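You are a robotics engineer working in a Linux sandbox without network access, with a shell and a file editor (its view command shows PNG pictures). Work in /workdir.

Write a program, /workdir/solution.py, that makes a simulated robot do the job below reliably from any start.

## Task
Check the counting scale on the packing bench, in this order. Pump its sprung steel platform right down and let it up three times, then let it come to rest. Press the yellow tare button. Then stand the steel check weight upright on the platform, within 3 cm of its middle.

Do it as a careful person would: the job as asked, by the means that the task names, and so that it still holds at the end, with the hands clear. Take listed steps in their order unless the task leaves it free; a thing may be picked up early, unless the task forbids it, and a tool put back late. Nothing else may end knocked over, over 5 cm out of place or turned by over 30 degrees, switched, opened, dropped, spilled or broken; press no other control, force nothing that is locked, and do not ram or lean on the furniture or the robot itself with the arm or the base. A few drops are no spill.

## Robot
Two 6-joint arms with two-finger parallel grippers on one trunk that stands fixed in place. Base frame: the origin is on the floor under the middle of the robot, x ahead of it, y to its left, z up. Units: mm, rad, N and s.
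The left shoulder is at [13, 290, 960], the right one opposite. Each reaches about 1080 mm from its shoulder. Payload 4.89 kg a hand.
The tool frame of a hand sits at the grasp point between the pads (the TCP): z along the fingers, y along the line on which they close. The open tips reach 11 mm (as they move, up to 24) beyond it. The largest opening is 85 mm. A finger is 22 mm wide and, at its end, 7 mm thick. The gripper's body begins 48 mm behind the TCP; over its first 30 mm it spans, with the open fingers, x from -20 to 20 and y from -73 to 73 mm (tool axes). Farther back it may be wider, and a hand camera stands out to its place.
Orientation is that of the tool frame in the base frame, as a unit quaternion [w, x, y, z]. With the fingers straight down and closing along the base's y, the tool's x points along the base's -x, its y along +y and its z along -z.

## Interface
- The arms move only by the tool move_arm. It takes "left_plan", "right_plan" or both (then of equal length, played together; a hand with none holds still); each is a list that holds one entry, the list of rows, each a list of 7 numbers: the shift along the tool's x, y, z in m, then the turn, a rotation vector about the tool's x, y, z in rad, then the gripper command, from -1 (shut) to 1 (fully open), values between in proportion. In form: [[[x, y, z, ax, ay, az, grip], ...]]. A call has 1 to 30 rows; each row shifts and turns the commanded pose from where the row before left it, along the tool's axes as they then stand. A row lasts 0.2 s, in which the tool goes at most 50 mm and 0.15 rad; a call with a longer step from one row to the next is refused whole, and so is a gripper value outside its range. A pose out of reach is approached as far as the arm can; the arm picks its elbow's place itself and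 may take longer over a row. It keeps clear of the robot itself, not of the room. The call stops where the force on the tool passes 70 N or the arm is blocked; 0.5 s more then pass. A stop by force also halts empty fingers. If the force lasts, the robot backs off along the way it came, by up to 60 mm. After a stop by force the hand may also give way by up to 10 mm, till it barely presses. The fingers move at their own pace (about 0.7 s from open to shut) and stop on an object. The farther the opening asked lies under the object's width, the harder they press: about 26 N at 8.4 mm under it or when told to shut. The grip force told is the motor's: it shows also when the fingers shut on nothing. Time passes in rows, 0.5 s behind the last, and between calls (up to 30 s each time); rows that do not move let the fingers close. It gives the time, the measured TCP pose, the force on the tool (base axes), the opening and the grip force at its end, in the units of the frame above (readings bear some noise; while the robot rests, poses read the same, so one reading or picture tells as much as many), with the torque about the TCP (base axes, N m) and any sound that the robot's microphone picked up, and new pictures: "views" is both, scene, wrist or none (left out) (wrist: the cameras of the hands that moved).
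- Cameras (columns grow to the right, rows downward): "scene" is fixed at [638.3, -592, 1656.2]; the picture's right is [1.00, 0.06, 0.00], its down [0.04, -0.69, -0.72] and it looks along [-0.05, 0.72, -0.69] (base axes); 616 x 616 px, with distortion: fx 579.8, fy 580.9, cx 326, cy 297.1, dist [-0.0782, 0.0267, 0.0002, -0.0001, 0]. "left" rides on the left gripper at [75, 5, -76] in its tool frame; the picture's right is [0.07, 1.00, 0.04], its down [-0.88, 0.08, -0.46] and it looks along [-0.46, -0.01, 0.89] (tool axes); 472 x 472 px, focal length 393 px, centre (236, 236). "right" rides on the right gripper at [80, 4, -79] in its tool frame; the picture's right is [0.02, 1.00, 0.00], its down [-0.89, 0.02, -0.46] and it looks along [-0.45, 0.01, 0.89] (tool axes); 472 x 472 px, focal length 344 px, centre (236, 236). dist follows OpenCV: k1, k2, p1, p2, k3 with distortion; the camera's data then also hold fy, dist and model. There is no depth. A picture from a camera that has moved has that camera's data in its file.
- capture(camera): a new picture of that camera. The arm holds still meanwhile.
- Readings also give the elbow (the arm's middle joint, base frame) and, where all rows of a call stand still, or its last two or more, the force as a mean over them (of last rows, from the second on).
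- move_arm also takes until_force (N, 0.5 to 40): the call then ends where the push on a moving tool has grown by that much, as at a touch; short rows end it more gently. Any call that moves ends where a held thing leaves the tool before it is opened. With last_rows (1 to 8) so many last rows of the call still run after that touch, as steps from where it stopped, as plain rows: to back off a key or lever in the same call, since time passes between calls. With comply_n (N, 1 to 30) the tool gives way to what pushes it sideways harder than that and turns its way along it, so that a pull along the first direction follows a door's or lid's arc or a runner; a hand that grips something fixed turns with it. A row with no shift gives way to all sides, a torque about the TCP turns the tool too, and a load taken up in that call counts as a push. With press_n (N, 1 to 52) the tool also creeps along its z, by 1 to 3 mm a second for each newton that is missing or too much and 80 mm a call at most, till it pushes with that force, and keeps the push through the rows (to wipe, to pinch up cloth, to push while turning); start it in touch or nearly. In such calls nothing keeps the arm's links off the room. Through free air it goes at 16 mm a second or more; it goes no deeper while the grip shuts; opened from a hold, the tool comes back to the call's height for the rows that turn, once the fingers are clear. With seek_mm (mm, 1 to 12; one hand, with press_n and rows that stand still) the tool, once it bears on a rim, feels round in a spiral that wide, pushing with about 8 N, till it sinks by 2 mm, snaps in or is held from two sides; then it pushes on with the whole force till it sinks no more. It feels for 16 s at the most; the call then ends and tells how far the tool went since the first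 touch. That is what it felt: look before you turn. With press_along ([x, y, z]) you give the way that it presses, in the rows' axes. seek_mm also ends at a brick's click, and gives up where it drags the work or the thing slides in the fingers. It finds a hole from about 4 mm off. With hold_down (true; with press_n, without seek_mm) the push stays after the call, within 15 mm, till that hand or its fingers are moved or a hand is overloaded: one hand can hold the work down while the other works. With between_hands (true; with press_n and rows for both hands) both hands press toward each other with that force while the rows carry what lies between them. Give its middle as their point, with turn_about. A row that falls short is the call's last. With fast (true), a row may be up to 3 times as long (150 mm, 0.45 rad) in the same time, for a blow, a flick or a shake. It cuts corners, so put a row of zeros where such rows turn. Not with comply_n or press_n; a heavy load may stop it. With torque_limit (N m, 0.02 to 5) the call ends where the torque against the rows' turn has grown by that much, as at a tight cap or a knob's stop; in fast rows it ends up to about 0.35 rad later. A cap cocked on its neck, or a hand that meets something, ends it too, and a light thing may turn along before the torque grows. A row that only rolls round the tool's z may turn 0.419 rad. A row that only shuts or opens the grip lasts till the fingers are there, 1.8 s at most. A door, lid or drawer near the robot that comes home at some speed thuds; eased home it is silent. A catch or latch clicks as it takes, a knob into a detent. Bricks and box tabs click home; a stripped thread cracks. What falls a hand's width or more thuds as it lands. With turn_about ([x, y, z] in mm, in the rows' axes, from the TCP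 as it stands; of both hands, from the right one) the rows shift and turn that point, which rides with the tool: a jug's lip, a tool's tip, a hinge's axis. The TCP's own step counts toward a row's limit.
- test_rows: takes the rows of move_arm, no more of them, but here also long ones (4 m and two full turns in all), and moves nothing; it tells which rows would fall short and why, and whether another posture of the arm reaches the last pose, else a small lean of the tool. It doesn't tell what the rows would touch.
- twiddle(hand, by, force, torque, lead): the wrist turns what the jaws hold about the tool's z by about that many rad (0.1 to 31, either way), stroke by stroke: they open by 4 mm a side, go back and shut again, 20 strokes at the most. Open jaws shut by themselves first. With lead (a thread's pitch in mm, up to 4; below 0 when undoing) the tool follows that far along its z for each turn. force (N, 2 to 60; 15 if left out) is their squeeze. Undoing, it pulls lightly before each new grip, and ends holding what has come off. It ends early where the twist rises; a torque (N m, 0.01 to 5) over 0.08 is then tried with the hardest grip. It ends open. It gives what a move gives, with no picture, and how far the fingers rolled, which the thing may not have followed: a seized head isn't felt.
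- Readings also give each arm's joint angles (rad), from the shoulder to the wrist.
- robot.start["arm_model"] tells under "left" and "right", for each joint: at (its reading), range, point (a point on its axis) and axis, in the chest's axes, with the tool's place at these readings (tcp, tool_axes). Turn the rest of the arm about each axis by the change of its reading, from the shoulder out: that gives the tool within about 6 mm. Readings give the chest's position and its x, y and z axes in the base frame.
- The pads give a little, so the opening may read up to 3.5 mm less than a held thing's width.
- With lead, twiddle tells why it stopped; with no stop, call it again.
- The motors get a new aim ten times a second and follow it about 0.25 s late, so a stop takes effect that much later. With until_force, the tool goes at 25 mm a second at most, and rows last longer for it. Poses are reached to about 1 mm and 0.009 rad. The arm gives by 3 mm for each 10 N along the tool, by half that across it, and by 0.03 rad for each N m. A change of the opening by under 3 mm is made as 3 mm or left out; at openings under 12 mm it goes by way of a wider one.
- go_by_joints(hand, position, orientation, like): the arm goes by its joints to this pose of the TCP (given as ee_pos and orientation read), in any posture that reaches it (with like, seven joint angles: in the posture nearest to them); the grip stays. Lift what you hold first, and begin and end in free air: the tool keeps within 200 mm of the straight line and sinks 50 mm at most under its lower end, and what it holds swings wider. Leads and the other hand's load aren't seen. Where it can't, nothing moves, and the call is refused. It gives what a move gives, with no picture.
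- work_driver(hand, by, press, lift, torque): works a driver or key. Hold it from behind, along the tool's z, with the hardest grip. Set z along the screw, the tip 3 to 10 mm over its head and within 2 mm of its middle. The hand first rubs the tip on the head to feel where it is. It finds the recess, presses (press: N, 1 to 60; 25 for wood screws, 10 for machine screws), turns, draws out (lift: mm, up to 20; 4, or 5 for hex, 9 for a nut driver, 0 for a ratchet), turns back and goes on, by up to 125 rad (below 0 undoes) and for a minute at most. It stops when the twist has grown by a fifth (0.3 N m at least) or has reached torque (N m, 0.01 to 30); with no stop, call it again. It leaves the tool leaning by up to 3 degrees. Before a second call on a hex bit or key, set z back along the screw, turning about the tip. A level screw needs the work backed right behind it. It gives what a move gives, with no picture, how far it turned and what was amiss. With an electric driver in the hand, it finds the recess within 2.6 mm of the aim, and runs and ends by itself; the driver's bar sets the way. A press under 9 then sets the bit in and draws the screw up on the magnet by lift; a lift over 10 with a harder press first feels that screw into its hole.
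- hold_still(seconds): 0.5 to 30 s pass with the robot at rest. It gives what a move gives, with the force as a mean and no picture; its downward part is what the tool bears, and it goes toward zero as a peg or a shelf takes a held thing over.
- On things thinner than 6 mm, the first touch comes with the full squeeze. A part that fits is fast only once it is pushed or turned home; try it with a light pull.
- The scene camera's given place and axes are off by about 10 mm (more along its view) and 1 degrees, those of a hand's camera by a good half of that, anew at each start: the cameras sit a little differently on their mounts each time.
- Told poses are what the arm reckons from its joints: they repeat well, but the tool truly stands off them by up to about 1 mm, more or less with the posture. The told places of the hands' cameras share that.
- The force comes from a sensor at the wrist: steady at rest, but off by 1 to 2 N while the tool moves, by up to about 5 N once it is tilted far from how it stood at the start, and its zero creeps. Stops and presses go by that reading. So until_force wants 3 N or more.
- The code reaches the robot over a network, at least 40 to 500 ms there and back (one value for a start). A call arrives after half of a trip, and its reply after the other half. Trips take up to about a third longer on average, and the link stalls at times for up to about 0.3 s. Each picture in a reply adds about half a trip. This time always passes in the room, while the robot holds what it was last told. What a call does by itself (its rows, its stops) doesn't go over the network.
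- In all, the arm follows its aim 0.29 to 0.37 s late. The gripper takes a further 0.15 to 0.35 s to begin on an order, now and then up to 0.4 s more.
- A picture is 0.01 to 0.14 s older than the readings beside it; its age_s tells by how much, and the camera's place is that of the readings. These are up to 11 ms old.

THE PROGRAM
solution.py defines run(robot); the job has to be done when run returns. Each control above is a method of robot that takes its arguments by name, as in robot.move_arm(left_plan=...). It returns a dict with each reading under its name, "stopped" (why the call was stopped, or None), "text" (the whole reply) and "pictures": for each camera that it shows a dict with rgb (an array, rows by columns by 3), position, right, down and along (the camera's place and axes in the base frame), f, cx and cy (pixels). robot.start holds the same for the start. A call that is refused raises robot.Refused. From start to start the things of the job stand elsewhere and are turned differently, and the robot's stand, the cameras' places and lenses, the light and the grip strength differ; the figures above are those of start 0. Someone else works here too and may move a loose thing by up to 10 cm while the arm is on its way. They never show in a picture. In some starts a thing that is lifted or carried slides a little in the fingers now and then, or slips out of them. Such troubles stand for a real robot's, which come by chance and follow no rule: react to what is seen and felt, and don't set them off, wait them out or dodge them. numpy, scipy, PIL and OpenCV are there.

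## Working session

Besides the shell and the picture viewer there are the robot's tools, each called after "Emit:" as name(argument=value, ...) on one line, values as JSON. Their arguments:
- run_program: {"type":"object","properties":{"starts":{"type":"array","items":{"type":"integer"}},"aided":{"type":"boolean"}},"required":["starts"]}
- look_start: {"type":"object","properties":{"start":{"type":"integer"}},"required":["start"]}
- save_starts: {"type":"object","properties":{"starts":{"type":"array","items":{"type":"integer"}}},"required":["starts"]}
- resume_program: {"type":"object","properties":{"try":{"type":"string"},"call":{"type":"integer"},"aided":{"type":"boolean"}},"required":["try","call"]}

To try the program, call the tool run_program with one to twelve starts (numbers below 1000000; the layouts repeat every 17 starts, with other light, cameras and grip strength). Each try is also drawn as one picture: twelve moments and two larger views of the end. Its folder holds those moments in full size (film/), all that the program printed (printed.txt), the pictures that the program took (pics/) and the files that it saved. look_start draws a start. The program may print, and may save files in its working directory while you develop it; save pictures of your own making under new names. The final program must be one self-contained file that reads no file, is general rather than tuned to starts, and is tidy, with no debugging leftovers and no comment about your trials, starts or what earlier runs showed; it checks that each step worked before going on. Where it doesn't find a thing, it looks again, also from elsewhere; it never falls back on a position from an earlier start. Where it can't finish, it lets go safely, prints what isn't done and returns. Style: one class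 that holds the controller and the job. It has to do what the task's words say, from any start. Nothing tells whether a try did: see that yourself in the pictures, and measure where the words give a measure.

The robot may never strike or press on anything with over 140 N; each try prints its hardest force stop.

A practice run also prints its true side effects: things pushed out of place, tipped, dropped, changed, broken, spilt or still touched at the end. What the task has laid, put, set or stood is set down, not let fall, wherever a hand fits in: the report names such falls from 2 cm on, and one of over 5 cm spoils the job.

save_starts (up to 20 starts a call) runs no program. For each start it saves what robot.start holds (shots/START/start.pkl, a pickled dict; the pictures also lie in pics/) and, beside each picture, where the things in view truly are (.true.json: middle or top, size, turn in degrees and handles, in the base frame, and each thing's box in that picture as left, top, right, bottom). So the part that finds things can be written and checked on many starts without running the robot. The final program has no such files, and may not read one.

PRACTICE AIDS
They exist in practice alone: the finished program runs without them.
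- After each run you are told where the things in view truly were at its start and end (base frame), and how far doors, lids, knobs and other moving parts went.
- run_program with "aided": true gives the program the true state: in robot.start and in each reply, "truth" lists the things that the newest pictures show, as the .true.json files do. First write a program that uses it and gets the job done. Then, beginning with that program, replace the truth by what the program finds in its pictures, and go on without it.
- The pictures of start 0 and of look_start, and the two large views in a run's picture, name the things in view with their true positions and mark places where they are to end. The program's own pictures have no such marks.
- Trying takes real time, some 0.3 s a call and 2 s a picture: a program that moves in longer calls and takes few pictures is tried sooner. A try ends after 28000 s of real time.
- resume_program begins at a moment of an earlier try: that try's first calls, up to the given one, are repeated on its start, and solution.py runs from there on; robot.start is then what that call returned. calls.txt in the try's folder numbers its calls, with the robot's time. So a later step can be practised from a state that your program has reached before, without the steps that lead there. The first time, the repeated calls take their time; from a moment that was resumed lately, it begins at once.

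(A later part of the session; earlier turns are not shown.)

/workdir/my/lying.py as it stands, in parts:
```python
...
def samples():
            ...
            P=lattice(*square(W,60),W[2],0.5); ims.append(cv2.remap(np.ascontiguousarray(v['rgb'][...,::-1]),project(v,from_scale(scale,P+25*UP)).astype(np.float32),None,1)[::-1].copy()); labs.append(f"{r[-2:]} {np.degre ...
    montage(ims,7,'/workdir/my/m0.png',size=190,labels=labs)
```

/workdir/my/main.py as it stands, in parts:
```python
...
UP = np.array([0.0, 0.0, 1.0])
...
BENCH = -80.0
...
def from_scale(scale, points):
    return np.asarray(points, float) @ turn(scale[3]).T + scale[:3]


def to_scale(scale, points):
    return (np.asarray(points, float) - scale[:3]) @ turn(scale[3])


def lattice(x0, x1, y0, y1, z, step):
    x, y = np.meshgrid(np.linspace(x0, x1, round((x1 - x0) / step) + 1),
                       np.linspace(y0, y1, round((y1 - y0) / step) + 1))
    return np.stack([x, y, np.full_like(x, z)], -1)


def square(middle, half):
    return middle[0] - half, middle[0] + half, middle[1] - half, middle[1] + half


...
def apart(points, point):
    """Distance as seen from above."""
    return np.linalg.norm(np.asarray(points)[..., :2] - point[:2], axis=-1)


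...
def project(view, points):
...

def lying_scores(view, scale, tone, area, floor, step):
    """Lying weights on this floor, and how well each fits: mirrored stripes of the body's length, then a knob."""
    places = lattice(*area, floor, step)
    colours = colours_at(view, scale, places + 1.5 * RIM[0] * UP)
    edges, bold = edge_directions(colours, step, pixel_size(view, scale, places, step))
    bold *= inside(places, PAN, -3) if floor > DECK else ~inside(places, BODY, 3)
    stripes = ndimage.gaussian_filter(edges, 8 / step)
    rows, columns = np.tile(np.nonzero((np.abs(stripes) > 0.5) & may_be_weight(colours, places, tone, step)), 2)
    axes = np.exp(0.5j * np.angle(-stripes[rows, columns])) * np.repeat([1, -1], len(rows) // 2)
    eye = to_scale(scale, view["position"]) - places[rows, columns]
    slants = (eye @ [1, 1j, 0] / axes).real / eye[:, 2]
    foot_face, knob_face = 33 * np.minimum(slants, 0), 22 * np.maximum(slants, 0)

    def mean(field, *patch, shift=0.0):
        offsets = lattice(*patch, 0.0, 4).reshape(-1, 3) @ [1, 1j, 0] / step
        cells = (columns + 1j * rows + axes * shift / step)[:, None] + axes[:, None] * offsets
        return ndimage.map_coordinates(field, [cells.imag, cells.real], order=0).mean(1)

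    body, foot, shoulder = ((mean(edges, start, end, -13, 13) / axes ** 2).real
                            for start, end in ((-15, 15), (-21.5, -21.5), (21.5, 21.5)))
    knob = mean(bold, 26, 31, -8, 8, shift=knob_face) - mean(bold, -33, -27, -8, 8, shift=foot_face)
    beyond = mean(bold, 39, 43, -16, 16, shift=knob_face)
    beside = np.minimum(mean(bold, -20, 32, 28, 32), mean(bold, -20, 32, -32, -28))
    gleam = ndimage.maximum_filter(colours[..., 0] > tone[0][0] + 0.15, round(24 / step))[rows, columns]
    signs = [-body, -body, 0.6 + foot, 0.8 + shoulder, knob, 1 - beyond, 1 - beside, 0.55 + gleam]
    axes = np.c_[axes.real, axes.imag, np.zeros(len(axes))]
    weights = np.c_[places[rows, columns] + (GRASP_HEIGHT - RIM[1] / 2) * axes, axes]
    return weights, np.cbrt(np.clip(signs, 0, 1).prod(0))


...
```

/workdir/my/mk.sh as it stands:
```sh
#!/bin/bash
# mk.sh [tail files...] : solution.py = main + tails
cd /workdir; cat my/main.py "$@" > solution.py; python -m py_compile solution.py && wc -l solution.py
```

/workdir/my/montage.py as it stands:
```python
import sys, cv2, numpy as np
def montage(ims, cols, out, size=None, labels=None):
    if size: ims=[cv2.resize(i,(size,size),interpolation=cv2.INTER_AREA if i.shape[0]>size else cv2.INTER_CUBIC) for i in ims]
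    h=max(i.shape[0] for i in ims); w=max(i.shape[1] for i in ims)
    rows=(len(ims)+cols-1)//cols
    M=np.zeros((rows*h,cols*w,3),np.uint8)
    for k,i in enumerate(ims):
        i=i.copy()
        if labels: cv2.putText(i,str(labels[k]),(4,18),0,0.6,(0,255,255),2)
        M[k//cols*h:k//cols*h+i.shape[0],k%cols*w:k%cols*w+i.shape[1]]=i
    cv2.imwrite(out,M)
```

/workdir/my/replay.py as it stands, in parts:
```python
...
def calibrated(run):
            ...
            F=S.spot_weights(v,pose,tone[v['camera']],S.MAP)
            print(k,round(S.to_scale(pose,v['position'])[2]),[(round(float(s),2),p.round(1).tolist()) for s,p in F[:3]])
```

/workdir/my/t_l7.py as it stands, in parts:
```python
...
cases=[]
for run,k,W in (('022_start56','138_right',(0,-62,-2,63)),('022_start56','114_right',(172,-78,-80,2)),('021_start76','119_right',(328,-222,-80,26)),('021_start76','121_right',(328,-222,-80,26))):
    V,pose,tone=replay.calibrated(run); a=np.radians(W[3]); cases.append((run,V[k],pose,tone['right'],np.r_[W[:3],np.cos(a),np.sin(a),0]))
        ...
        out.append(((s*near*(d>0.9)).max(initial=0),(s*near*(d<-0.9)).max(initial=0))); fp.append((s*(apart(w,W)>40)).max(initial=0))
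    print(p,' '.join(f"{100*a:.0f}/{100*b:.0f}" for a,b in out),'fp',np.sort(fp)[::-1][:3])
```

Emit:
run_program(starts=[58,65,73], aided=true)

```text
start 58: the program ran to its end; ended at 299 s after 162 calls; force stops 0; side effects: check weight tipped; picture: runs/027_start58/film.png
truly, at the start (base frame, mm): counting scale platform middle [690.0, 225.0, 964.0], slid to 0.0 (shut -2.0, open 14.0); counting scale tare button middle [637.0, 31.0, 950.0], slid to -0.0 (shut 0.0, open 5.0); five hundred gram check weight middle [905.0, -380.0, 915.0], turned -123.0 degrees; counting scale pan top [690.0, 225.0, 968.0], turned -42.0 degrees; finished sensor middle [796.0, -216.0, 925.0], turned -5.0 degrees
truly, at the end (base frame, mm): counting scale platform middle [690.0, 225.0, 964.0], slid to 0.0 (shut -2.0, open 14.0); counting scale tare button middle [637.0, 31.0, 950.0], slid to -0.0 (shut 0.0, open 5.0); five hundred gram check weight middle [741.0, -153.0, 909.0], turned 19.0 degrees; counting scale pan top [690.0, 225.0, 968.0], turned -42.0 degrees; finished sensor middle [796.0, -216.0, 925.0], turned -5.0 degrees; finished sensor middle [864.0, -69.0, 925.0], turned -93.0 degrees; blister sealer ram middle [1054.0, -209.0, 1101.0], slid to 0.0 (shut 0.0, open 55.0); finished sensor middle [973.0, 63.0, 925.0], turned 8.0 degrees; pens drawer middle [665.0, 92.0, 760.0], slid to 0.0 (shut 0.0, open 408.0)
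truly, parts that move: counting scale platform slides from -2 (shut) to 14 (open) mm: 0 at the start, 0 to 14 on the way, 0 at the end; counting scale tare button slides from 0 (shut) to 5 (open) mm: -0 at the start, -0 to 5 on the way, -0 at the end; pens drawer slides from 0 (shut) to 408 (open) mm: 0 at the start, 0 to 0 on the way, 0 at the end; blisters drawer slides from 0 (shut) to 408 (open) mm: 0 at the start, 0 to 0 on the way, 0 at the end; blister sealer ram slides from 0 (shut) to 55 (open) mm: 0 at the start, 0 to 0 on the way, 0 at the end; blister sealer lever turns from 0 (shut) to 80 (open) degrees: -0 at the start, -0 to -0 on the way, -0 at the end; blister sealer heat switch turns from 0 (shut) to 90 (open) degrees: 0 at the start, 0 to 0 on the way, 0 at the end
DBG scale [690.19 224.23 967.85   5.55] 3
; survey [[565, -304], [-142, -178], [352, -86]]; 0.79@565,-302; 0.86@565,-303; 0.89@565,-303; pick [0.3  1.05 3.14] 40.5; 
LAY [ 290.5 -244.8  -80.    -0.9    0.5    0. ] [ 1.7  -0.55  3.14] True
survey [[379, -130], [352, -86], [306, -74]]; 0.50@286,-249 L150; 0.45@331,-266; 0.51@335,-158; 0.53@288,-245 L152; 0.53@295,27; 0.46@290,50; 0.49@293,-124; 0.46@290,49; 0.48@291,26; 0.50@379,-211; 0.52@337,61 L138; 0.48@317,-54; 0.47@346,-268; 0.51@344,-139 L163; 0.52@344,-145; 0.50@289,-243 L152; survey [[352, -86], [379, -130], [330, -269]]; 0.54@295,26; 0.46@290,49; 0.48@305,-79; 0.47@313,-56; 0.53@284,-250 L149; 0.45@331,-266; 0.52@335,-159; 0.52@288,-244 L152; 0.52@332,-273; 0.50@334,-266; 0.47@339,-161; 0.48@334,-266; 0.50@290,26; 0.52@379,-211; 0.52@346,-151; 0.48@286,-251 L152; Stopped, as the weight wasn't found. Not done: standing the weight on the platform.

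start 65: the program ran to its end; ended at 312 s after 128 calls; force stops 0; side effects: none; picture: runs/027_start65/film.png
truly, at the start (base frame, mm): counting scale platform middle [661.0, 273.0, 958.0], slid to 0.0 (shut -2.0, open 14.0); counting scale tare button middle [620.0, 76.0, 944.0], slid to -0.0 (shut 0.0, open 5.0); five hundred gram check weight middle [1018.0, -313.0, 908.0], turned 123.0 degrees; counting scale pan top [661.0, 273.0, 962.0], turned -38.0 degrees
truly, at the end (base frame, mm): counting scale platform middle [661.0, 273.0, 956.0], slid to 2.0 (shut -2.0, open 14.0); counting scale tare button middle [620.0, 76.0, 944.0], slid to -0.0 (shut 0.0, open 5.0); five hundred gram check weight middle [667.0, 271.0, 986.0], turned 97.0 degrees; counting scale pan top [661.0, 273.0, 960.0], turned -38.0 degrees
truly, parts that move: counting scale platform slides from -2 (shut) to 14 (open) mm: 0 at the start, 0 to 14 on the way, 2 at the end; counting scale tare button slides from 0 (shut) to 5 (open) mm: -0 at the start, -0 to 5 on the way, -0 at the end; pens drawer slides from 0 (shut) to 408 (open) mm: 0 at the start, 0 to 0 on the way, 0 at the end; blisters drawer slides from 0 (shut) to 408 (open) mm: 0 at the start, 0 to 0 on the way, 0 at the end; blister sealer ram slides from 0 (shut) to 55 (open) mm: 0 at the start, 0 to 0 on the way, 0 at the end; blister sealer lever turns from 0 (shut) to 80 (open) degrees: -0 at the start, -0 to -0 on the way, -0 at the end; blister sealer heat switch turns from 0 (shut) to 90 (open) degrees: 0 at the start, 0 to 0 on the way, 0 at the end; labels drawer slides from 0 (shut) to 408 (open) mm: 0 at the start, 0 to 0 on the way, 0 at the end
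DBG scale [659.17 272.   961.81   5.62] 3
; survey [[642, -240], [426, -258], [364, -218]]; 0.85@644,-238; 0.87@643,-238; 0.88@644,-238; pick [0.3  1.05 3.14] 40.8; 
LAY [ 197.4 -264.6  -80.     0.5   -0.9    0. ] [-2.1  -0.55 -3.14] True
survey [[194, -265], [365, -218], [426, -259]]; 0.87@193,-267 L-60; 0.89@196,-267 L-59; pick [-2.1   0.45 -3.14] 40.8; 0.75@2,-74 L5; 0.79@0,-72 L5; pick [-1.3  -0.55 -3.14] 40.8; 0.71@7,5; Done: the platform is pumped, the scale is tared and the weight stands on it.

start 73: the program ran to its end; ended at 312 s after 127 calls; force stops 0; side effects: none; picture: runs/027_start73/film.png
truly, at the start (base frame, mm): counting scale platform middle [729.0, 278.0, 953.0], slid to 0.0 (shut -2.0, open 14.0); counting scale tare button middle [671.0, 85.0, 939.0], slid to -0.0 (shut 0.0, open 5.0); five hundred gram check weight middle [984.0, -343.0, 903.0], turned -103.0 degrees; counting scale pan top [729.0, 278.0, 957.0], turned -44.0 degrees
truly, at the end (base frame, mm): counting scale platform middle [729.0, 278.0, 951.0], slid to 2.0 (shut -2.0, open 14.0); counting scale tare button middle [671.0, 85.0, 939.0], slid to -0.0 (shut 0.0, open 5.0); five hundred gram check weight middle [735.0, 279.0, 981.0], turned -64.0 degrees; counting scale pan top [729.0, 278.0, 955.0], turned -44.0 degrees
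truly, parts that move: counting scale platform slides from -2 (shut) to 14 (open) mm: 0 at the start, 0 to 14 on the way, 2 at the end; counting scale tare button slides from 0 (shut) to 5 (open) mm: -0 at the start, -0 to 5 on the way, -0 at the end; pens drawer slides from 0 (shut) to 408 (open) mm: 0 at the start, 0 to 0 on the way, 0 at the end; blisters drawer slides from 0 (shut) to 408 (open) mm: 0 at the start, 0 to 0 on the way, 0 at the end; blister sealer ram slides from 0 (shut) to 55 (open) mm: 0 at the start, 0 to 0 on the way, 0 at the end; blister sealer lever turns from 0 (shut) to 80 (open) degrees: -0 at the start, -0 to -0 on the way, -0 at the end; blister sealer heat switch turns from 0 (shut) to 90 (open) degrees: 0 at the start, 0 to 0 on the way, 0 at the end; labels drawer slides from 0 (shut) to 408 (open) mm: 0 at the start, 0 to 0 on the way, 0 at the end
DBG scale [729.05 277.52 956.8    5.52] 3
; survey [[612, -273], [294, -82], [298, -268]]; 0.86@613,-274; 0.90@612,-274; 0.91@613,-273; pick [0.3  1.05 3.14] 41.5; 
LAY [ 191.8 -257.1  -80.     0.4   -0.9    0. ] [-2.3  -0.55 -3.14] True
survey [[189, -249], [133, -304], [358, -135]]; 0.87@191,-249 L-63; 0.90@190,-253 L-64; pick [-2.2   0.55 -3.14] 41.9; 0.83@14,-107 L19; 0.87@10,-97 L18; pick [-1.4  -0.55 -3.44] 41.9; 0.75@3,6; Done: the platform is pumped, the scale is tared and the weight stands on it.
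```

```bash
cd /workdir && my/mk.sh && cd my && cat > t_l8.py <<'E'
from lying import *
import replay, inspect
from montage import montage
V,pose,tone=replay.calibrated('027_start58'); a=np.radians(151); W=np.r_[288,-247,-80,np.cos(a),np.sin(a),0]
d=dict(vars(S)); exec(inspect.getsource(S.lying_scores).replace("return weights,","return np.array(signs), weights,"),d)
ims=[];labs=[]
for k,v in list(V.items())[15:]:
    if 'scene' in k: continue
    u=project(v,from_scale(pose,W[None,:3]+20*UP))[0]
    if not ((30<u)&(u<440)).all(): continue
    g,w,s=d['lying_scores'](v,pose,tone['right'],square(W,100),W[2],1.5); s=s*(apart(w,W)<25)*(w[:,3:]@W[3:]>0.9)
    eye=to_scale(pose,v['position'])-W[:3]
    if len(ims)<12:
        print(k,f"{s.max(initial=0):.2f}",g[1:,s.argmax()] if len(s) else '',(eye[:2]/eye[2]),round(eye[2]))
        P=lattice(*square(W,60),W[2],0.5); ims.append(cv2.remap(np.ascontiguousarray(v['rgb'][...,::-1]),project(v,from_scale(pose,P+30*UP)).astype(np.float32),None,1)[::-1].copy()); labs.append(f"{k[:3]} {s.max(initial=0):.2f}")
montage(ims,6,'/workdir/my/m0.png',size=200,labels=labs)
E
python t_l8.py
```

```text
999 solution.py
094_right 0.36 [0.83 1.33 1.21 0.08 0.96 0.87 1.55] [-0.33 -0.41] 399
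096_right 0.31 [0.91 1.38 0.51 0.07 0.99 0.98 1.55] [ 0.12 -0.51] 399
104_right 0.49 [0.81 1.2  1.04 0.19 0.97 1.   1.55] [0.26 0.2 ] 258
106_right 0.42 [0.86 1.12 1.17 0.11 0.92 0.91 1.55] [-0.02 -0.08] 268
108_right 0.33 [0.75 1.12 1.09 0.09 0.98 0.79 1.55] [-0.29 -0.65] 253
110_right 0.53 [0.82 1.25 1.3  0.25 0.94 0.98 1.55] [0.18 0.29] 246
126_right 0.80 [0.88 1.08 1.21 0.7  0.91 1.   1.55] [-0.14  0.  ] 252
131_right 0.21 [0.44 0.49 0.35 0.32 1.   0.84 1.55] [ 0.35 -0.19] 260
133_right 0.25 [0.55 0.85 0.35 0.23 1.   0.75 1.55] [ 0.43 -0.01] 268
135_right 0.37 [0.83 1.05 1.17 0.08 0.97 0.9  1.55] [-0.05 -0.23] 253
138_right 0.49 [0.9  1.05 1.27 0.15 0.96 0.99 1.55] [0.22 0.34] 247
141_right 0.36 [0.82 1.39 1.14 0.08 0.95 0.88 1.55] [-0.32 -0.41] 399
```

View /workdir/my/m0.png

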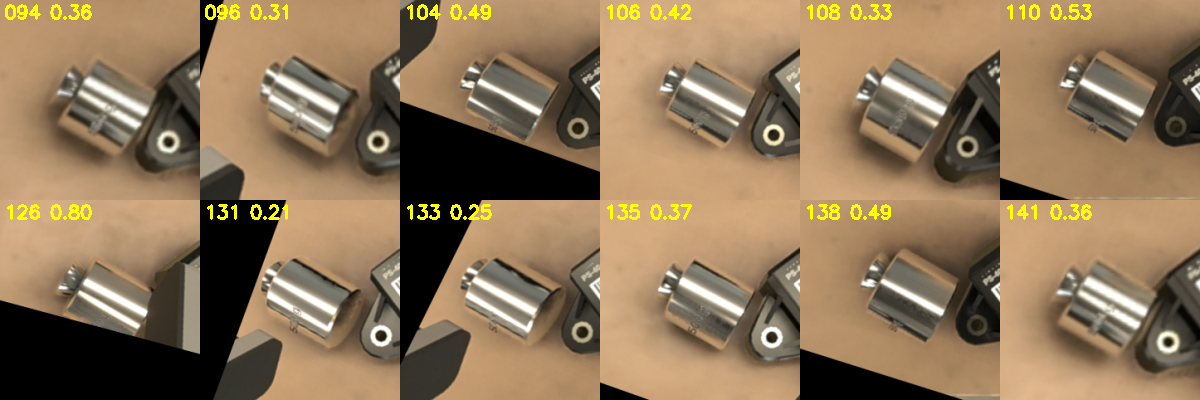

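```bash
cd /workdir/my && cat > t_l9.py <<'E'
from lying import *
import replay, inspect
cases=[]
for run,ks,W in (('022_start56',['138_right'],(0,-62,-2,63)),('022_start56',['114_right'],(172,-78,-80,2)),('021_start76',['119_right','121_right'],(328,-222,-80,26)),('027_start58',['094_right','096_right','106_right','135_right'],(288,-247,-80,151))):
    V,pose,tone=replay.calibrated(run); a=np.radians(W[3])
    cases+=[(run,V[k],pose,tone['right'],np.r_[W[:3],np.cos(a),np.sin(a),0]) for k in ks]
n=len(cases)
cases+=sorted([c for c in samples() if np.linalg.norm(from_scale(c[2],c[4][:3])-c[1]['position'])<350 and ((25<(u:=project(c[1],from_scale(c[2],c[4][None,:3]+20*UP))[0]))&(u<447)).all()],key=lambda c:np.linalg.norm(from_scale(c[2],c[4][:3])-c[1]['position']))
neg=[]
for run in ['022_start67']+[f'021_start{i}' for i in (72,73,74,75,77,78,79,80,81,82,83)]+[f'019_start{i}' for i in range(60,72)]:
    V,pose,tone=replay.calibrated(run); neg+=[(run,k,v,pose,tone['right']) for k,v in list(V.items())[7:] if 'right' in k]
src=inspect.getsource(S.lying_scores)
K="mean(bold, 26, 31, -8, 8, shift=knob_face)"; B="mean(bold, -33, -27, -8, 8, shift=foot_face)"
C="np.minimum(mean(bold, 27, 31, 17, 21, shift=knob_face), mean(bold, 27, 31, -21, -17, shift=knob_face))"
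for name,e in (('old',f"{K} - {B}"),('0.55',f"{K} - 0.55*{B}"),('0.5+c',f"{K} - 0.5*{B} - 0.4*{C}"),('0.4+c',f"{K} - 0.4*{B} - 0.6*{C}")):
    d=dict(vars(S)); exec(src.replace(f"{K} - {B}",e),d); fn=d['lying_scores']; out=[];fp=[]
    for r,v,scale,tone,W in cases:
        w,s=fn(v,scale,tone,square(W,100),W[2],1.5)
        near=apart(w,W)<25; dd=w[:,3:]@W[3:]
        out.append(((s*near*(dd>0.9)).max(initial=0),(s*near*(dd<-0.9)).max(initial=0)))
    for r,k,v,scale,tone in neg:
        w,s=fn(v,scale,tone,(130,760,-330,200),BENCH,1.5)
        if len(s): fp.append((round(float(s.max()),2),r[-2:]+'/'+k[:3],round(to_scale(scale,v['position'])[2]+80)))
    print(name,' '.join(f"{100*a:.0f}/{100*b:.0f}" for a,b in out),'\n  fp',sorted(fp)[::-1][:4],sorted(f for f in fp if f[2]<290)[::-1][:3],len(neg))
E
timeout 560 python t_l9.py
```

```text
old 68/54 73/44 57/34 62/50 36/38 31/35 42/30 37/32 78/26 81/35 75/16 76/31 86/25 69/32 89/22 76/26 84/33 86/22 85/27 76/35 87/29 84/28 86/33 84/29 
  fp [(0.6, '67/136', 397), (0.58, '67/099', 398), (0.57, '83/070', 185), (0.57, '80/079', 249)] [(0.57, '83/070', 185), (0.57, '80/079', 249), (0.53, '67/124', 265)] 253
0.55 71/62 76/55 60/39 66/54 63/41 56/36 66/40 66/37 80/35 84/43 77/30 77/31 89/37 70/38 90/38 77/32 85/43 88/26 88/33 76/36 89/31 86/30 87/41 86/32 
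  fp [(0.6, '67/136', 397), (0.58, '67/099', 398), (0.58, '67/055', 398), (0.57, '83/070', 185)] [(0.57, '83/070', 185), (0.57, '80/079', 249), (0.54, '67/124', 265)] 253
0.5+c 71/61 76/53 61/39 66/53 65/41 57/31 68/41 67/38 80/35 83/42 74/31 77/31 88/35 70/38 89/39 76/31 84/45 88/25 87/32 72/35 89/31 86/32 87/41 86/32 
  fp [(0.61, '67/136', 397), (0.58, '67/099', 398), (0.58, '67/055', 398), (0.57, '83/070', 185)] [(0.57, '83/070', 185), (0.57, '80/079', 249), (0.52, '79/070', 184)] 253
0.4+c 71/63 77/54 61/41 67/54 68/42 60/29 71/43 71/39 81/37 84/43 72/35 77/31 88/39 70/40 89/42 75/33 84/49 88/26 88/35 70/36 89/34 87/37 87/46 86/36 
  fp [(0.61, '67/136', 397), (0.59, '67/099', 398), (0.59, '67/055', 398), (0.58, '80/079', 249)] [(0.58, '80/079', 249), (0.57, '83/070', 185), (0.52, '79/070', 184)] 253
```

```bash
cd /workdir && python - <<'E'
s=open('my/main.py').read()
a="shift=knob_face) - mean(bold, -33, -27, -8, 8, shift=foot_face)"
assert s.count(a)==1
open('my/main.py','w').write(s.replace(a,"shift=knob_face) - mean(bold, -33, -27, -8, 8, shift=foot_face) / 2"))
E
awk 'length>120{print FILENAME": "FNR}' my/main.py; my/mk.sh; cp solution.py my/final_candidate.py; grep -n "pickle\|DBG\|truth\|open(" solution.py; tail -n 5 solution.py
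```

```text
999 solution.py
        print("Done: the platform is pumped, the scale is tared and the weight stands on it.")


def run(robot):
    ScaleCheck(robot).run()
```

Emit:
run_program(starts=[1020,1021,1022,1023,1024,1025,1026,1027,1028,1029,1030,1031])

```text
start 1020: the program ran to its end; ended at 163 s after 87 calls; force stops 0; side effects: none; picture: runs/028_start1020/film.png
truly, at the start (base frame, mm): counting scale platform middle [736.0, 252.0, 956.0], slid to 0.0 (shut -2.0, open 14.0); counting scale tare button middle [690.0, 56.0, 942.0], slid to -0.0 (shut 0.0, open 5.0); five hundred gram check weight middle [857.0, -161.0, 906.0], turned 136.0 degrees; counting scale pan top [736.0, 252.0, 960.0], turned -40.0 degrees
truly, at the end (base frame, mm): counting scale platform middle [736.0, 252.0, 954.0], slid to 2.0 (shut -2.0, open 14.0); counting scale tare button middle [690.0, 56.0, 942.0], slid to -0.0 (shut 0.0, open 5.0); five hundred gram check weight middle [734.0, 252.0, 984.0], turned 161.0 degrees; counting scale pan top [736.0, 252.0, 958.0], turned -40.0 degrees; finished sensor middle [834.0, 8.0, 917.0], turned -78.0 degrees; finished sensor middle [938.0, 74.0, 917.0], turned -3.0 degrees
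truly, parts that move: counting scale platform slides from -2 (shut) to 14 (open) mm: 0 at the start, 0 to 14 on the way, 2 at the end; counting scale tare button slides from 0 (shut) to 5 (open) mm: -0 at the start, -0 to 5 on the way, -0 at the end; pens drawer slides from 0 (shut) to 408 (open) mm: 0 at the start, 0 to 0 on the way, 0 at the end; blisters drawer slides from 0 (shut) to 408 (open) mm: 0 at the start, 0 to 0 on the way, 0 at the end; blister sealer ram slides from 0 (shut) to 55 (open) mm: 0 at the start, 0 to 0 on the way, 0 at the end; labels drawer slides from 0 (shut) to 408 (open) mm: 0 at the start, 0 to 0 on the way, 0 at the end
The weight slipped out while carried, or wasn't felt to stand.
Done: the platform is pumped, the scale is tared and the weight stands on it.

start 1021: the program ran to its end; ended at 170 s after 82 calls; force stops 0; side effects: none; picture: runs/028_start1021/film.png
truly, at the start (base frame, mm): counting scale platform middle [736.0, 240.0, 947.0], slid to 0.0 (shut -2.0, open 14.0); counting scale tare button middle [680.0, 46.0, 933.0], slid to -0.0 (shut 0.0, open 5.0); five hundred gram check weight middle [930.0, -341.0, 898.0], turned -40.0 degrees; counting scale pan top [736.0, 240.0, 951.0], turned -43.0 degrees
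truly, at the end (base frame, mm): counting scale platform middle [736.0, 240.0, 945.0], slid to 2.0 (shut -2.0, open 14.0); counting scale tare button middle [680.0, 46.0, 933.0], slid to -0.0 (shut 0.0, open 5.0); five hundred gram check weight middle [735.0, 238.0, 976.0], turned 3.0 degrees; counting scale pan top [736.0, 240.0, 949.0], turned -43.0 degrees; finished sensor middle [876.0, -80.0, 908.0], turned 13.0 degrees; pens drawer middle [709.0, 107.0, 743.0], slid to 0.0 (shut 0.0, open 408.0)
truly, parts that move: counting scale platform slides from -2 (shut) to 14 (open) mm: 0 at the start, 0 to 14 on the way, 2 at the end; counting scale tare button slides from 0 (shut) to 5 (open) mm: -0 at the start, -0 to 5 on the way, -0 at the end; pens drawer slides from 0 (shut) to 408 (open) mm: 0 at the start, 0 to 0 on the way, 0 at the end; blisters drawer slides from 0 (shut) to 408 (open) mm: 0 at the start, 0 to 0 on the way, 0 at the end; blister sealer ram slides from 0 (shut) to 55 (open) mm: 0 at the start, 0 to 0 on the way, 0 at the end; blister sealer lever turns from 0 (shut) to 80 (open) degrees: -0 at the start, -0 to -0 on the way, -0 at the end; blister sealer heat switch turns from 0 (shut) to 90 (open) degrees: 0 at the start, 0 to 0 on the way, 0 at the end
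The weight had moved or wasn't reached.
Done: the platform is pumped, the scale is tared and the weight stands on it.

start 1022: the program ran to its end; ended at 150 s after 71 calls; force stops 0; side effects: none; picture: runs/028_start1022/film.png
truly, at the start (base frame, mm): counting scale platform middle [734.0, 210.0, 957.0], slid to 0.0 (shut -2.0, open 14.0); counting scale tare button middle [673.0, 18.0, 943.0], slid to -0.0 (shut 0.0, open 5.0); five hundred gram check weight middle [999.0, -66.0, 907.0], turned 159.0 degrees; counting scale pan top [734.0, 210.0, 961.0], turned -44.0 degrees
truly, at the end (base frame, mm): counting scale platform middle [734.0, 210.0, 955.0], slid to 2.0 (shut -2.0, open 14.0); counting scale tare button middle [673.0, 18.0, 943.0], slid to -0.0 (shut 0.0, open 5.0); five hundred gram check weight middle [737.0, 212.0, 985.0], turned 179.0 degrees; counting scale pan top [734.0, 210.0, 959.0], turned -44.0 degrees; finished sensor middle [766.0, -35.0, 918.0], turned 7.0 degrees; finished sensor middle [891.0, -32.0, 918.0], turned -36.0 degrees; finished sensor middle [949.0, 80.0, 918.0], turned -80.0 degrees
truly, parts that move: counting scale platform slides from -2 (shut) to 14 (open) mm: 0 at the start, 0 to 14 on the way, 2 at the end; counting scale tare button slides from 0 (shut) to 5 (open) mm: -0 at the start, -0 to 5 on the way, -0 at the end; pens drawer slides from 0 (shut) to 408 (open) mm: 0 at the start, 0 to 0 on the way, 0 at the end; blisters drawer slides from 0 (shut) to 408 (open) mm: 0 at the start, 0 to 0 on the way, 0 at the end; blister sealer ram slides from 0 (shut) to 55 (open) mm: 0 at the start, 0 to 0 on the way, 0 at the end; blister sealer heat switch turns from 0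 (shut) to 90 (open) degrees: 0 at the start, 0 to 0 on the way, 0 at the end
Done: the platform is pumped, the scale is tared and the weight stands on it.

start 1023: the program ran to its end; ended at 156 s after 70 calls; force stops 0; side effects: none; picture: runs/028_start1023/film.png
truly, at the start (base frame, mm): counting scale platform middle [743.0, 236.0, 957.0], slid to 0.0 (shut -2.0, open 14.0); counting scale tare button middle [682.0, 44.0, 944.0], slid to -0.0 (shut 0.0, open 5.0); five hundred gram check weight middle [978.0, -52.0, 908.0], turned 31.0 degrees; counting scale pan top [743.0, 236.0, 961.0], turned -44.0 degrees
truly, at the end (base frame, mm): counting scale platform middle [743.0, 236.0, 956.0], slid to 2.0 (shut -2.0, open 14.0); counting scale tare button middle [682.0, 44.0, 944.0], slid to -0.0 (shut 0.0, open 5.0); five hundred gram check weight middle [743.0, 236.0, 986.0], turned 48.0 degrees; counting scale pan top [743.0, 236.0, 960.0], turned -44.0 degrees; finished sensor middle [870.0, 35.0, 918.0], turned -68.0 degrees; finished sensor middle [842.0, -106.0, 918.0], turned -83.0 degrees
truly, parts that move: counting scale platform slides from -2 (shut) to 14 (open) mm: 0 at the start, 0 to 14 on the way, 2 at the end; counting scale tare button slides from 0 (shut) to 5 (open) mm: -0 at the start, -0 to 5 on the way, -0 at the end; pens drawer slides from 0 (shut) to 408 (open) mm: 0 at the start, 0 to 0 on the way, 0 at the end; blisters drawer slides from 0 (shut) to 408 (open) mm: 0 at the start, 0 to 0 on the way, 0 at the end; blister sealer ram slides from 0 (shut) to 55 (open) mm: 0 at the start, 0 to 0 on the way, 0 at the end; blister sealer heat switch turns from 0 (shut) to 90 (open) degrees: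 0 at the start, 0 to 0 on the way, 0 at the end
Done: the platform is pumped, the scale is tared and the weight stands on it.

start 1024: the program ran to its end; ended at 148 s after 71 calls; force stops 0; side effects: none; picture: runs/028_start1024/film.png
truly, at the start (base frame, mm): counting scale platform middle [688.0, 202.0, 947.0], slid to 0.0 (shut -2.0, open 14.0); counting scale tare button middle [630.0, 10.0, 933.0], slid to -0.0 (shut 0.0, open 5.0); five hundred gram check weight middle [752.0, -202.0, 897.0], turned 122.0 degrees; counting scale pan top [688.0, 202.0, 951.0], turned -43.0 degrees; finished sensor middle [661.0, -95.0, 908.0], turned -70.0 degrees
truly, at the end (base frame, mm): counting scale platform middle [688.0, 202.0, 945.0], slid to 2.0 (shut -2.0, open 14.0); counting scale tare button middle [630.0, 10.0, 933.0], slid to -0.0 (shut 0.0, open 5.0); five hundred gram check weight middle [688.0, 200.0, 975.0], turned 157.0 degrees; counting scale pan top [688.0, 202.0, 949.0], turned -43.0 degrees; finished sensor middle [763.0, -44.0, 908.0], turned -11.0 degrees; finished sensor middle [661.0, -95.0, 908.0], turned -70.0 degrees; finished sensor middle [880.0, 106.0, 908.0], turned -69.0 degrees
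truly, parts that move: counting scale platform slides from -2 (shut) to 14 (open) mm: 0 at the start, 0 to 14 on the way, 2 at the end; counting scale tare button slides from 0 (shut) to 5 (open) mm: -0 at the start, -0 to 5 on the way, -0 at the end; pens drawer slides from 0 (shut) to 408 (open) mm: 0 at the start, 0 to 0 on the way, 0 at the end; blisters drawer slides from 0 (shut) to 408 (open) mm: 0 at the start, 0 to 0 on the way, 0 at the end; blister sealer ram slides from 0 (shut) to 55 (open) mm: 0 at the start, 0 to 0 on the way, 0 at the end; blister sealer lever turns from 0 (shut) to 80 (open) degrees: -0 at the start, -0 to -0 on the way, -0 at the end
Done: the platform is pumped, the scale is tared and the weight stands on it.

start 1025: the program ran to its end; ended at 177 s after 89 calls; force stops 0; side effects: none; picture: runs/028_start1025/film.png
truly, at the start (base frame, mm): counting scale platform middle [729.0, 277.0, 953.0], slid to 0.0 (shut -2.0, open 14.0); counting scale tare button middle [671.0, 85.0, 939.0], slid to -0.0 (shut 0.0, open 5.0); five hundred gram check weight middle [983.0, -344.0, 903.0], turned -103.0 degrees; counting scale pan top [729.0, 277.0, 957.0], turned -44.0 degrees
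truly, at the end (base frame, mm): counting scale platform middle [729.0, 277.0, 951.0], slid to 2.0 (shut -2.0, open 14.0); counting scale tare button middle [671.0, 85.0, 939.0], slid to -0.0 (shut 0.0, open 5.0); five hundred gram check weight middle [729.0, 277.0, 981.0], turned -59.0 degrees; counting scale pan top [729.0, 277.0, 955.0], turned -44.0 degrees; finished sensor middle [892.0, -20.0, 914.0], turned -72.0 degrees
truly, parts that move: counting scale platform slides from -2 (shut) to 14 (open) mm: 0 at the start, 0 to 14 on the way, 2 at the end; counting scale tare button slides from 0 (shut) to 5 (open) mm: -0 at the start, -0 to 5 on the way, -0 at the end; pens drawer slides from 0 (shut) to 408 (open) mm: 0 at the start, 0 to 0 on the way, 0 at the end; blisters drawer slides from 0 (shut) to 408 (open) mm: 0 at the start, 0 to 0 on the way, 0 at the end; blister sealer ram slides from 0 (shut) to 55 (open) mm: 0 at the start, 0 to 0 on the way, 0 at the end; blister sealer lever turns from 0 (shut) to 80 (open) degrees: -0 at the start, -0 to -0 on the way, -0 at the end; blister sealer heat switch turns from 0 (shut) to 90 (open) degrees: 0 at the start, 0 to 0 on the way, 0 at the end
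The weight slipped out while carried, or wasn't felt to stand.
Done: the platform is pumped, the scale is tared and the weight stands on it.

start 1026: the program ran to its end; ended at 207 s after 99 calls; force stops 0; side effects: none; picture: runs/028_start1026/film.png
truly, at the start (base frame, mm): counting scale platform middle [750.0, 246.0, 957.0], slid to 0.0 (shut -2.0, open 14.0); counting scale tare button middle [692.0, 53.0, 943.0], slid to -0.0 (shut 0.0, open 5.0); five hundred gram check weight middle [937.0, -304.0, 907.0], turned 78.0 degrees; counting scale pan top [750.0, 246.0, 961.0], turned -43.0 degrees
truly, at the end (base frame, mm): counting scale platform middle [750.0, 246.0, 955.0], slid to 2.0 (shut -2.0, open 14.0); counting scale tare button middle [692.0, 53.0, 943.0], slid to -0.0 (shut 0.0, open 5.0); five hundred gram check weight middle [750.0, 244.0, 985.0], turned 125.0 degrees; counting scale pan top [750.0, 246.0, 959.0], turned -43.0 degrees; finished sensor middle [804.0, -31.0, 918.0], turned -53.0 degrees
truly, parts that move: counting scale platform slides from -2 (shut) to 14 (open) mm: 0 at the start, 0 to 14 on the way, 2 at the end; counting scale tare button slides from 0 (shut) to 5 (open) mm: -0 at the start, -0 to 5 on the way, -0 at the end; pens drawer slides from 0 (shut) to 408 (open) mm: 0 at the start, 0 to 0 on the way, 0 at the end; blisters drawer slides from 0 (shut) to 408 (open) mm: 0 at the start, 0 to 0 on the way, 0 at the end; blister sealer ram slides from 0 (shut) to 55 (open) mm: 0 at the start, 0 to 0 on the way, 0 at the end; blister sealer lever turns from 0 (shut) to 80 (open) degrees: -0 at the start, -0 to -0 on the way, -0 at the end; blister sealer heat switch turns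 from 0 (shut) to 90 (open) degrees: 0 at the start, 0 to 0 on the way, 0 at the end; labels drawer slides from 0 (shut) to 408 (open) mm: 0 at the start, 0 to 0 on the way, 0 at the end
The weight slipped out while carried, or wasn't felt to stand.
The weight had moved or wasn't reached.
Done: the platform is pumped, the scale is tared and the weight stands on it.

start 1027: the program ran to its end; ended at 141 s after 71 calls; force stops 0; side effects: none; picture: runs/028_start1027/film.png
truly, at the start (base frame, mm): counting scale platform middle [690.0, 225.0, 964.0], slid to 0.0 (shut -2.0, open 14.0); counting scale tare button middle [637.0, 31.0, 950.0], slid to -0.0 (shut 0.0, open 5.0); five hundred gram check weight middle [905.0, -380.0, 915.0], turned -123.0 degrees; counting scale pan top [690.0, 225.0, 968.0], turned -42.0 degrees
truly, at the end (base frame, mm): counting scale platform middle [690.0, 225.0, 962.0], slid to 2.0 (shut -2.0, open 14.0); counting scale tare button middle [637.0, 31.0, 950.0], slid to -0.0 (shut 0.0, open 5.0); five hundred gram check weight middle [691.0, 223.0, 993.0], turned -83.0 degrees; counting scale pan top [690.0, 225.0, 966.0], turned -42.0 degrees; finished sensor middle [864.0, -68.0, 925.0], turned -93.0 degrees
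truly, parts that move: counting scale platform slides from -2 (shut) to 14 (open) mm: 0 at the start, 0 to 14 on the way, 2 at the end; counting scale tare button slides from 0 (shut) to 5 (open) mm: -0 at the start, -0 to 5 on the way, -0 at the end; pens drawer slides from 0 (shut) to 408 (open) mm: 0 at the start, 0 to 0 on the way, 0 at the end; blisters drawer slides from 0 (shut) to 408 (open) mm: 0 at the start, 0 to 0 on the way, 0 at the end; blister sealer ram slides from 0 (shut) to 55 (open) mm: 0 at the start, 0 to 0 on the way, 0 at the end
Done: the platform is pumped, the scale is tared and the weight stands on it.

start 1028: the program ran to its end; ended at 144 s after 72 calls; force stops 0; side effects: none; picture: runs/028_start1028/film.png
truly, at the start (base frame, mm): counting scale platform middle [780.0, 187.0, 951.0], slid to 0.0 (shut -2.0, open 14.0); counting scale tare button middle [706.0, 0.0, 937.0], slid to -0.0 (shut 0.0, open 5.0); five hundred gram check weight middle [978.0, -339.0, 901.0], turned 167.0 degrees; counting scale pan top [780.0, 187.0, 955.0], turned -48.0 degrees
truly, at the end (base frame, mm): counting scale platform middle [780.0, 187.0, 949.0], slid to 2.0 (shut -2.0, open 14.0); counting scale tare button middle [706.0, 0.0, 937.0], slid to -0.0 (shut 0.0, open 5.0); five hundred gram check weight middle [780.0, 186.0, 979.0], turned -160.0 degrees; counting scale pan top [780.0, 187.0, 953.0], turned -48.0 degrees; finished sensor middle [838.0, -71.0, 912.0], turned -1.0 degrees; finished sensor middle [988.0, -47.0, 912.0], turned -85.0 degrees; finished sensor middle [1032.0, 117.0, 912.0], turned -87.0 degrees
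truly, parts that move: counting scale platform slides from -2 (shut) to 14 (open) mm: 0 at the start, 0 to 14 on the way, 2 at the end; counting scale tare button slides from 0 (shut) to 5 (open) mm: -0 at the start, -0 to 5 on the way, -0 at the end; pens drawer slides from 0 (shut) to 408 (open) mm: 0 at the start, 0 to 0 on the way, 0 at the end; blisters drawer slides from 0 (shut) to 408 (open) mm: 0 at the start, 0 to 0 on the way, 0 at the end; blister sealer ram slides from 0 (shut) to 55 (open) mm: 0 at the start, 0 to 0 on the way, 0 at the end; blister sealer heat switch turns from 0 (shut) to 90 (open) degrees: 0 at the start, 0 to 0 on the way, 0 at the end
Done: the platform is pumped, the scale is tared and the weight stands on it.

start 1029: the program ran to its end; ended at 159 s after 74 calls; force stops 0; side effects: none; picture: runs/028_start1029/film.png
truly, at the start (base frame, mm): counting scale platform middle [722.0, -301.0, 960.0], slid to 0.0 (shut -2.0, open 14.0); counting scale tare button middle [553.0, -410.0, 946.0], slid to -0.0 (shut 0.0, open 5.0); five hundred gram check weight middle [907.0, -693.0, 911.0], turned 49.0 degrees; counting scale pan top [722.0, -301.0, 964.0], turned -84.0 degrees; finished sensor middle [595.0, -585.0, 921.0], turned -71.0 degrees
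truly, at the end (base frame, mm): counting scale platform middle [722.0, -301.0, 958.0], slid to 2.0 (shut -2.0, open 14.0); counting scale tare button middle [553.0, -410.0, 946.0], slid to -0.0 (shut 0.0, open 5.0); five hundred gram check weight middle [720.0, -301.0, 989.0], turned 115.0 degrees; counting scale pan top [722.0, -301.0, 962.0], turned -84.0 degrees; finished sensor middle [779.0, -519.0, 921.0], turned -83.0 degrees; finished sensor middle [595.0, -585.0, 921.0], turned -71.0 degrees
truly, parts that move: counting scale platform slides from -2 (shut) to 14 (open) mm: 0 at the start, 0 to 14 on the way, 2 at the end; counting scale tare button slides from 0 (shut) to 5 (open) mm: -0 at the start, -0 to 5 on the way, -0 at the end; pens drawer slides from 0 (shut) to 408 (open) mm: 0 at the start, 0 to 0 on the way, 0 at the end; blisters drawer slides from 0 (shut) to 408 (open) mm: 0 at the start, 0 to 0 on the way, 0 at the end; blister sealer ram slides from 0 (shut) to 55 (open) mm: 0 at the start, 0 to 0 on the way, 0 at the end; blister sealer lever turns from 0 (shut) to 80 (open) degrees: -0 at the start, -0 to -0 on the way, -0 at the end; blister sealer heat switch turns from 0 (shut) to 90 (open) degrees: 0 at the start, 0 to 0 on the way, 0 at the end
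Done: the platform is pumped, the scale is tared and the weight stands on it.

start 1030: the program ran to its end; ended at 138 s after 72 calls; force stops 0; side effects: none; picture: runs/028_start1030/film.png
truly, at the start (base frame, mm): counting scale platform middle [750.0, 234.0, 960.0], slid to 0.0 (shut -2.0, open 14.0); counting scale tare button middle [689.0, 42.0, 947.0], slid to -0.0 (shut 0.0, open 5.0); five hundred gram check weight middle [672.0, -13.0, 911.0], turned -117.0 degrees; counting scale pan top [750.0, 234.0, 964.0], turned -44.0 degrees
truly, at the end (base frame, mm): counting scale platform middle [750.0, 234.0, 959.0], slid to 2.0 (shut -2.0, open 14.0); counting scale tare button middle [689.0, 42.0, 947.0], slid to -0.0 (shut 0.0, open 5.0); five hundred gram check weight middle [750.0, 234.0, 989.0], turned -107.0 degrees; counting scale pan top [750.0, 234.0, 963.0], turned -44.0 degrees; finished sensor middle [804.0, 2.0, 921.0], turned -10.0 degrees; finished sensor middle [948.0, 162.0, 921.0], turned 12.0 degrees; finished sensor middle [769.0, -134.0, 921.0], turned 5.0 degrees
truly, parts that move: counting scale platform slides from -2 (shut) to 14 (open) mm: 0 at the start, 0 to 14 on the way, 2 at the end; counting scale tare button slides from 0 (shut) to 5 (open) mm: -0 at the start, -0 to 5 on the way, -0 at the end; pens drawer slides from 0 (shut) to 408 (open) mm: 0 at the start, 0 to 0 on the way, 0 at the end; blisters drawer slides from 0 (shut) to 408 (open) mm: 0 at the start, 0 to 0 on the way, 0 at the end; blister sealer ram slides from 0 (shut) to 55 (open) mm: 0 at the start, 0 to 0 on the way, 0 at the end; labels drawer slides from 0 (shut) to 408 (open) mm: 0 at the start, 0 to 0 on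 the way, 0 at the end
Done: the platform is pumped, the scale is tared and the weight stands on it.

start 1031: the program ran to its end; ended at 143 s after 69 calls; force stops 0; side effects: none; picture: runs/028_start1031/film.png
truly, at the start (base frame, mm): counting scale platform middle [724.0, 193.0, 964.0], slid to 0.0 (shut -2.0, open 14.0); counting scale tare button middle [660.0, 2.0, 950.0], slid to -0.0 (shut 0.0, open 5.0); five hundred gram check weight middle [794.0, -239.0, 915.0], turned -49.0 degrees; counting scale pan top [724.0, 193.0, 968.0], turned -45.0 degrees
truly, at the end (base frame, mm): counting scale platform middle [724.0, 193.0, 962.0], slid to 2.0 (shut -2.0, open 14.0); counting scale tare button middle [660.0, 2.0, 950.0], slid to -0.0 (shut 0.0, open 5.0); five hundred gram check weight middle [723.0, 192.0, 993.0], turned -16.0 degrees; counting scale pan top [724.0, 193.0, 966.0], turned -45.0 degrees; finished sensor middle [721.0, -85.0, 925.0], turned -21.0 degrees; finished sensor middle [836.0, -35.0, 925.0], turned -69.0 degrees; finished sensor middle [904.0, 111.0, 925.0], turned -42.0 degrees
truly, parts that move: counting scale platform slides from -2 (shut) to 14 (open) mm: 0 at the start, 0 to 14 on the way, 2 at the end; counting scale tare button slides from 0 (shut) to 5 (open) mm: -0 at the start, -0 to 5 on the way, -0 at the end; pens drawer slides from 0 (shut) to 408 (open) mm: 0 at the start, 0 to 0 on the way, 0 at the end; blisters drawer slides from 0 (shut) to 408 (open) mm: 0 at the start, 0 to 0 on the way, 0 at the end; blister sealer ram slides from 0 (shut) to 55 (open) mm: 0 at the start, 0 to 0 on the way, 0 at the end
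Done: the platform is pumped, the scale is tared and the weight stands on it.
```

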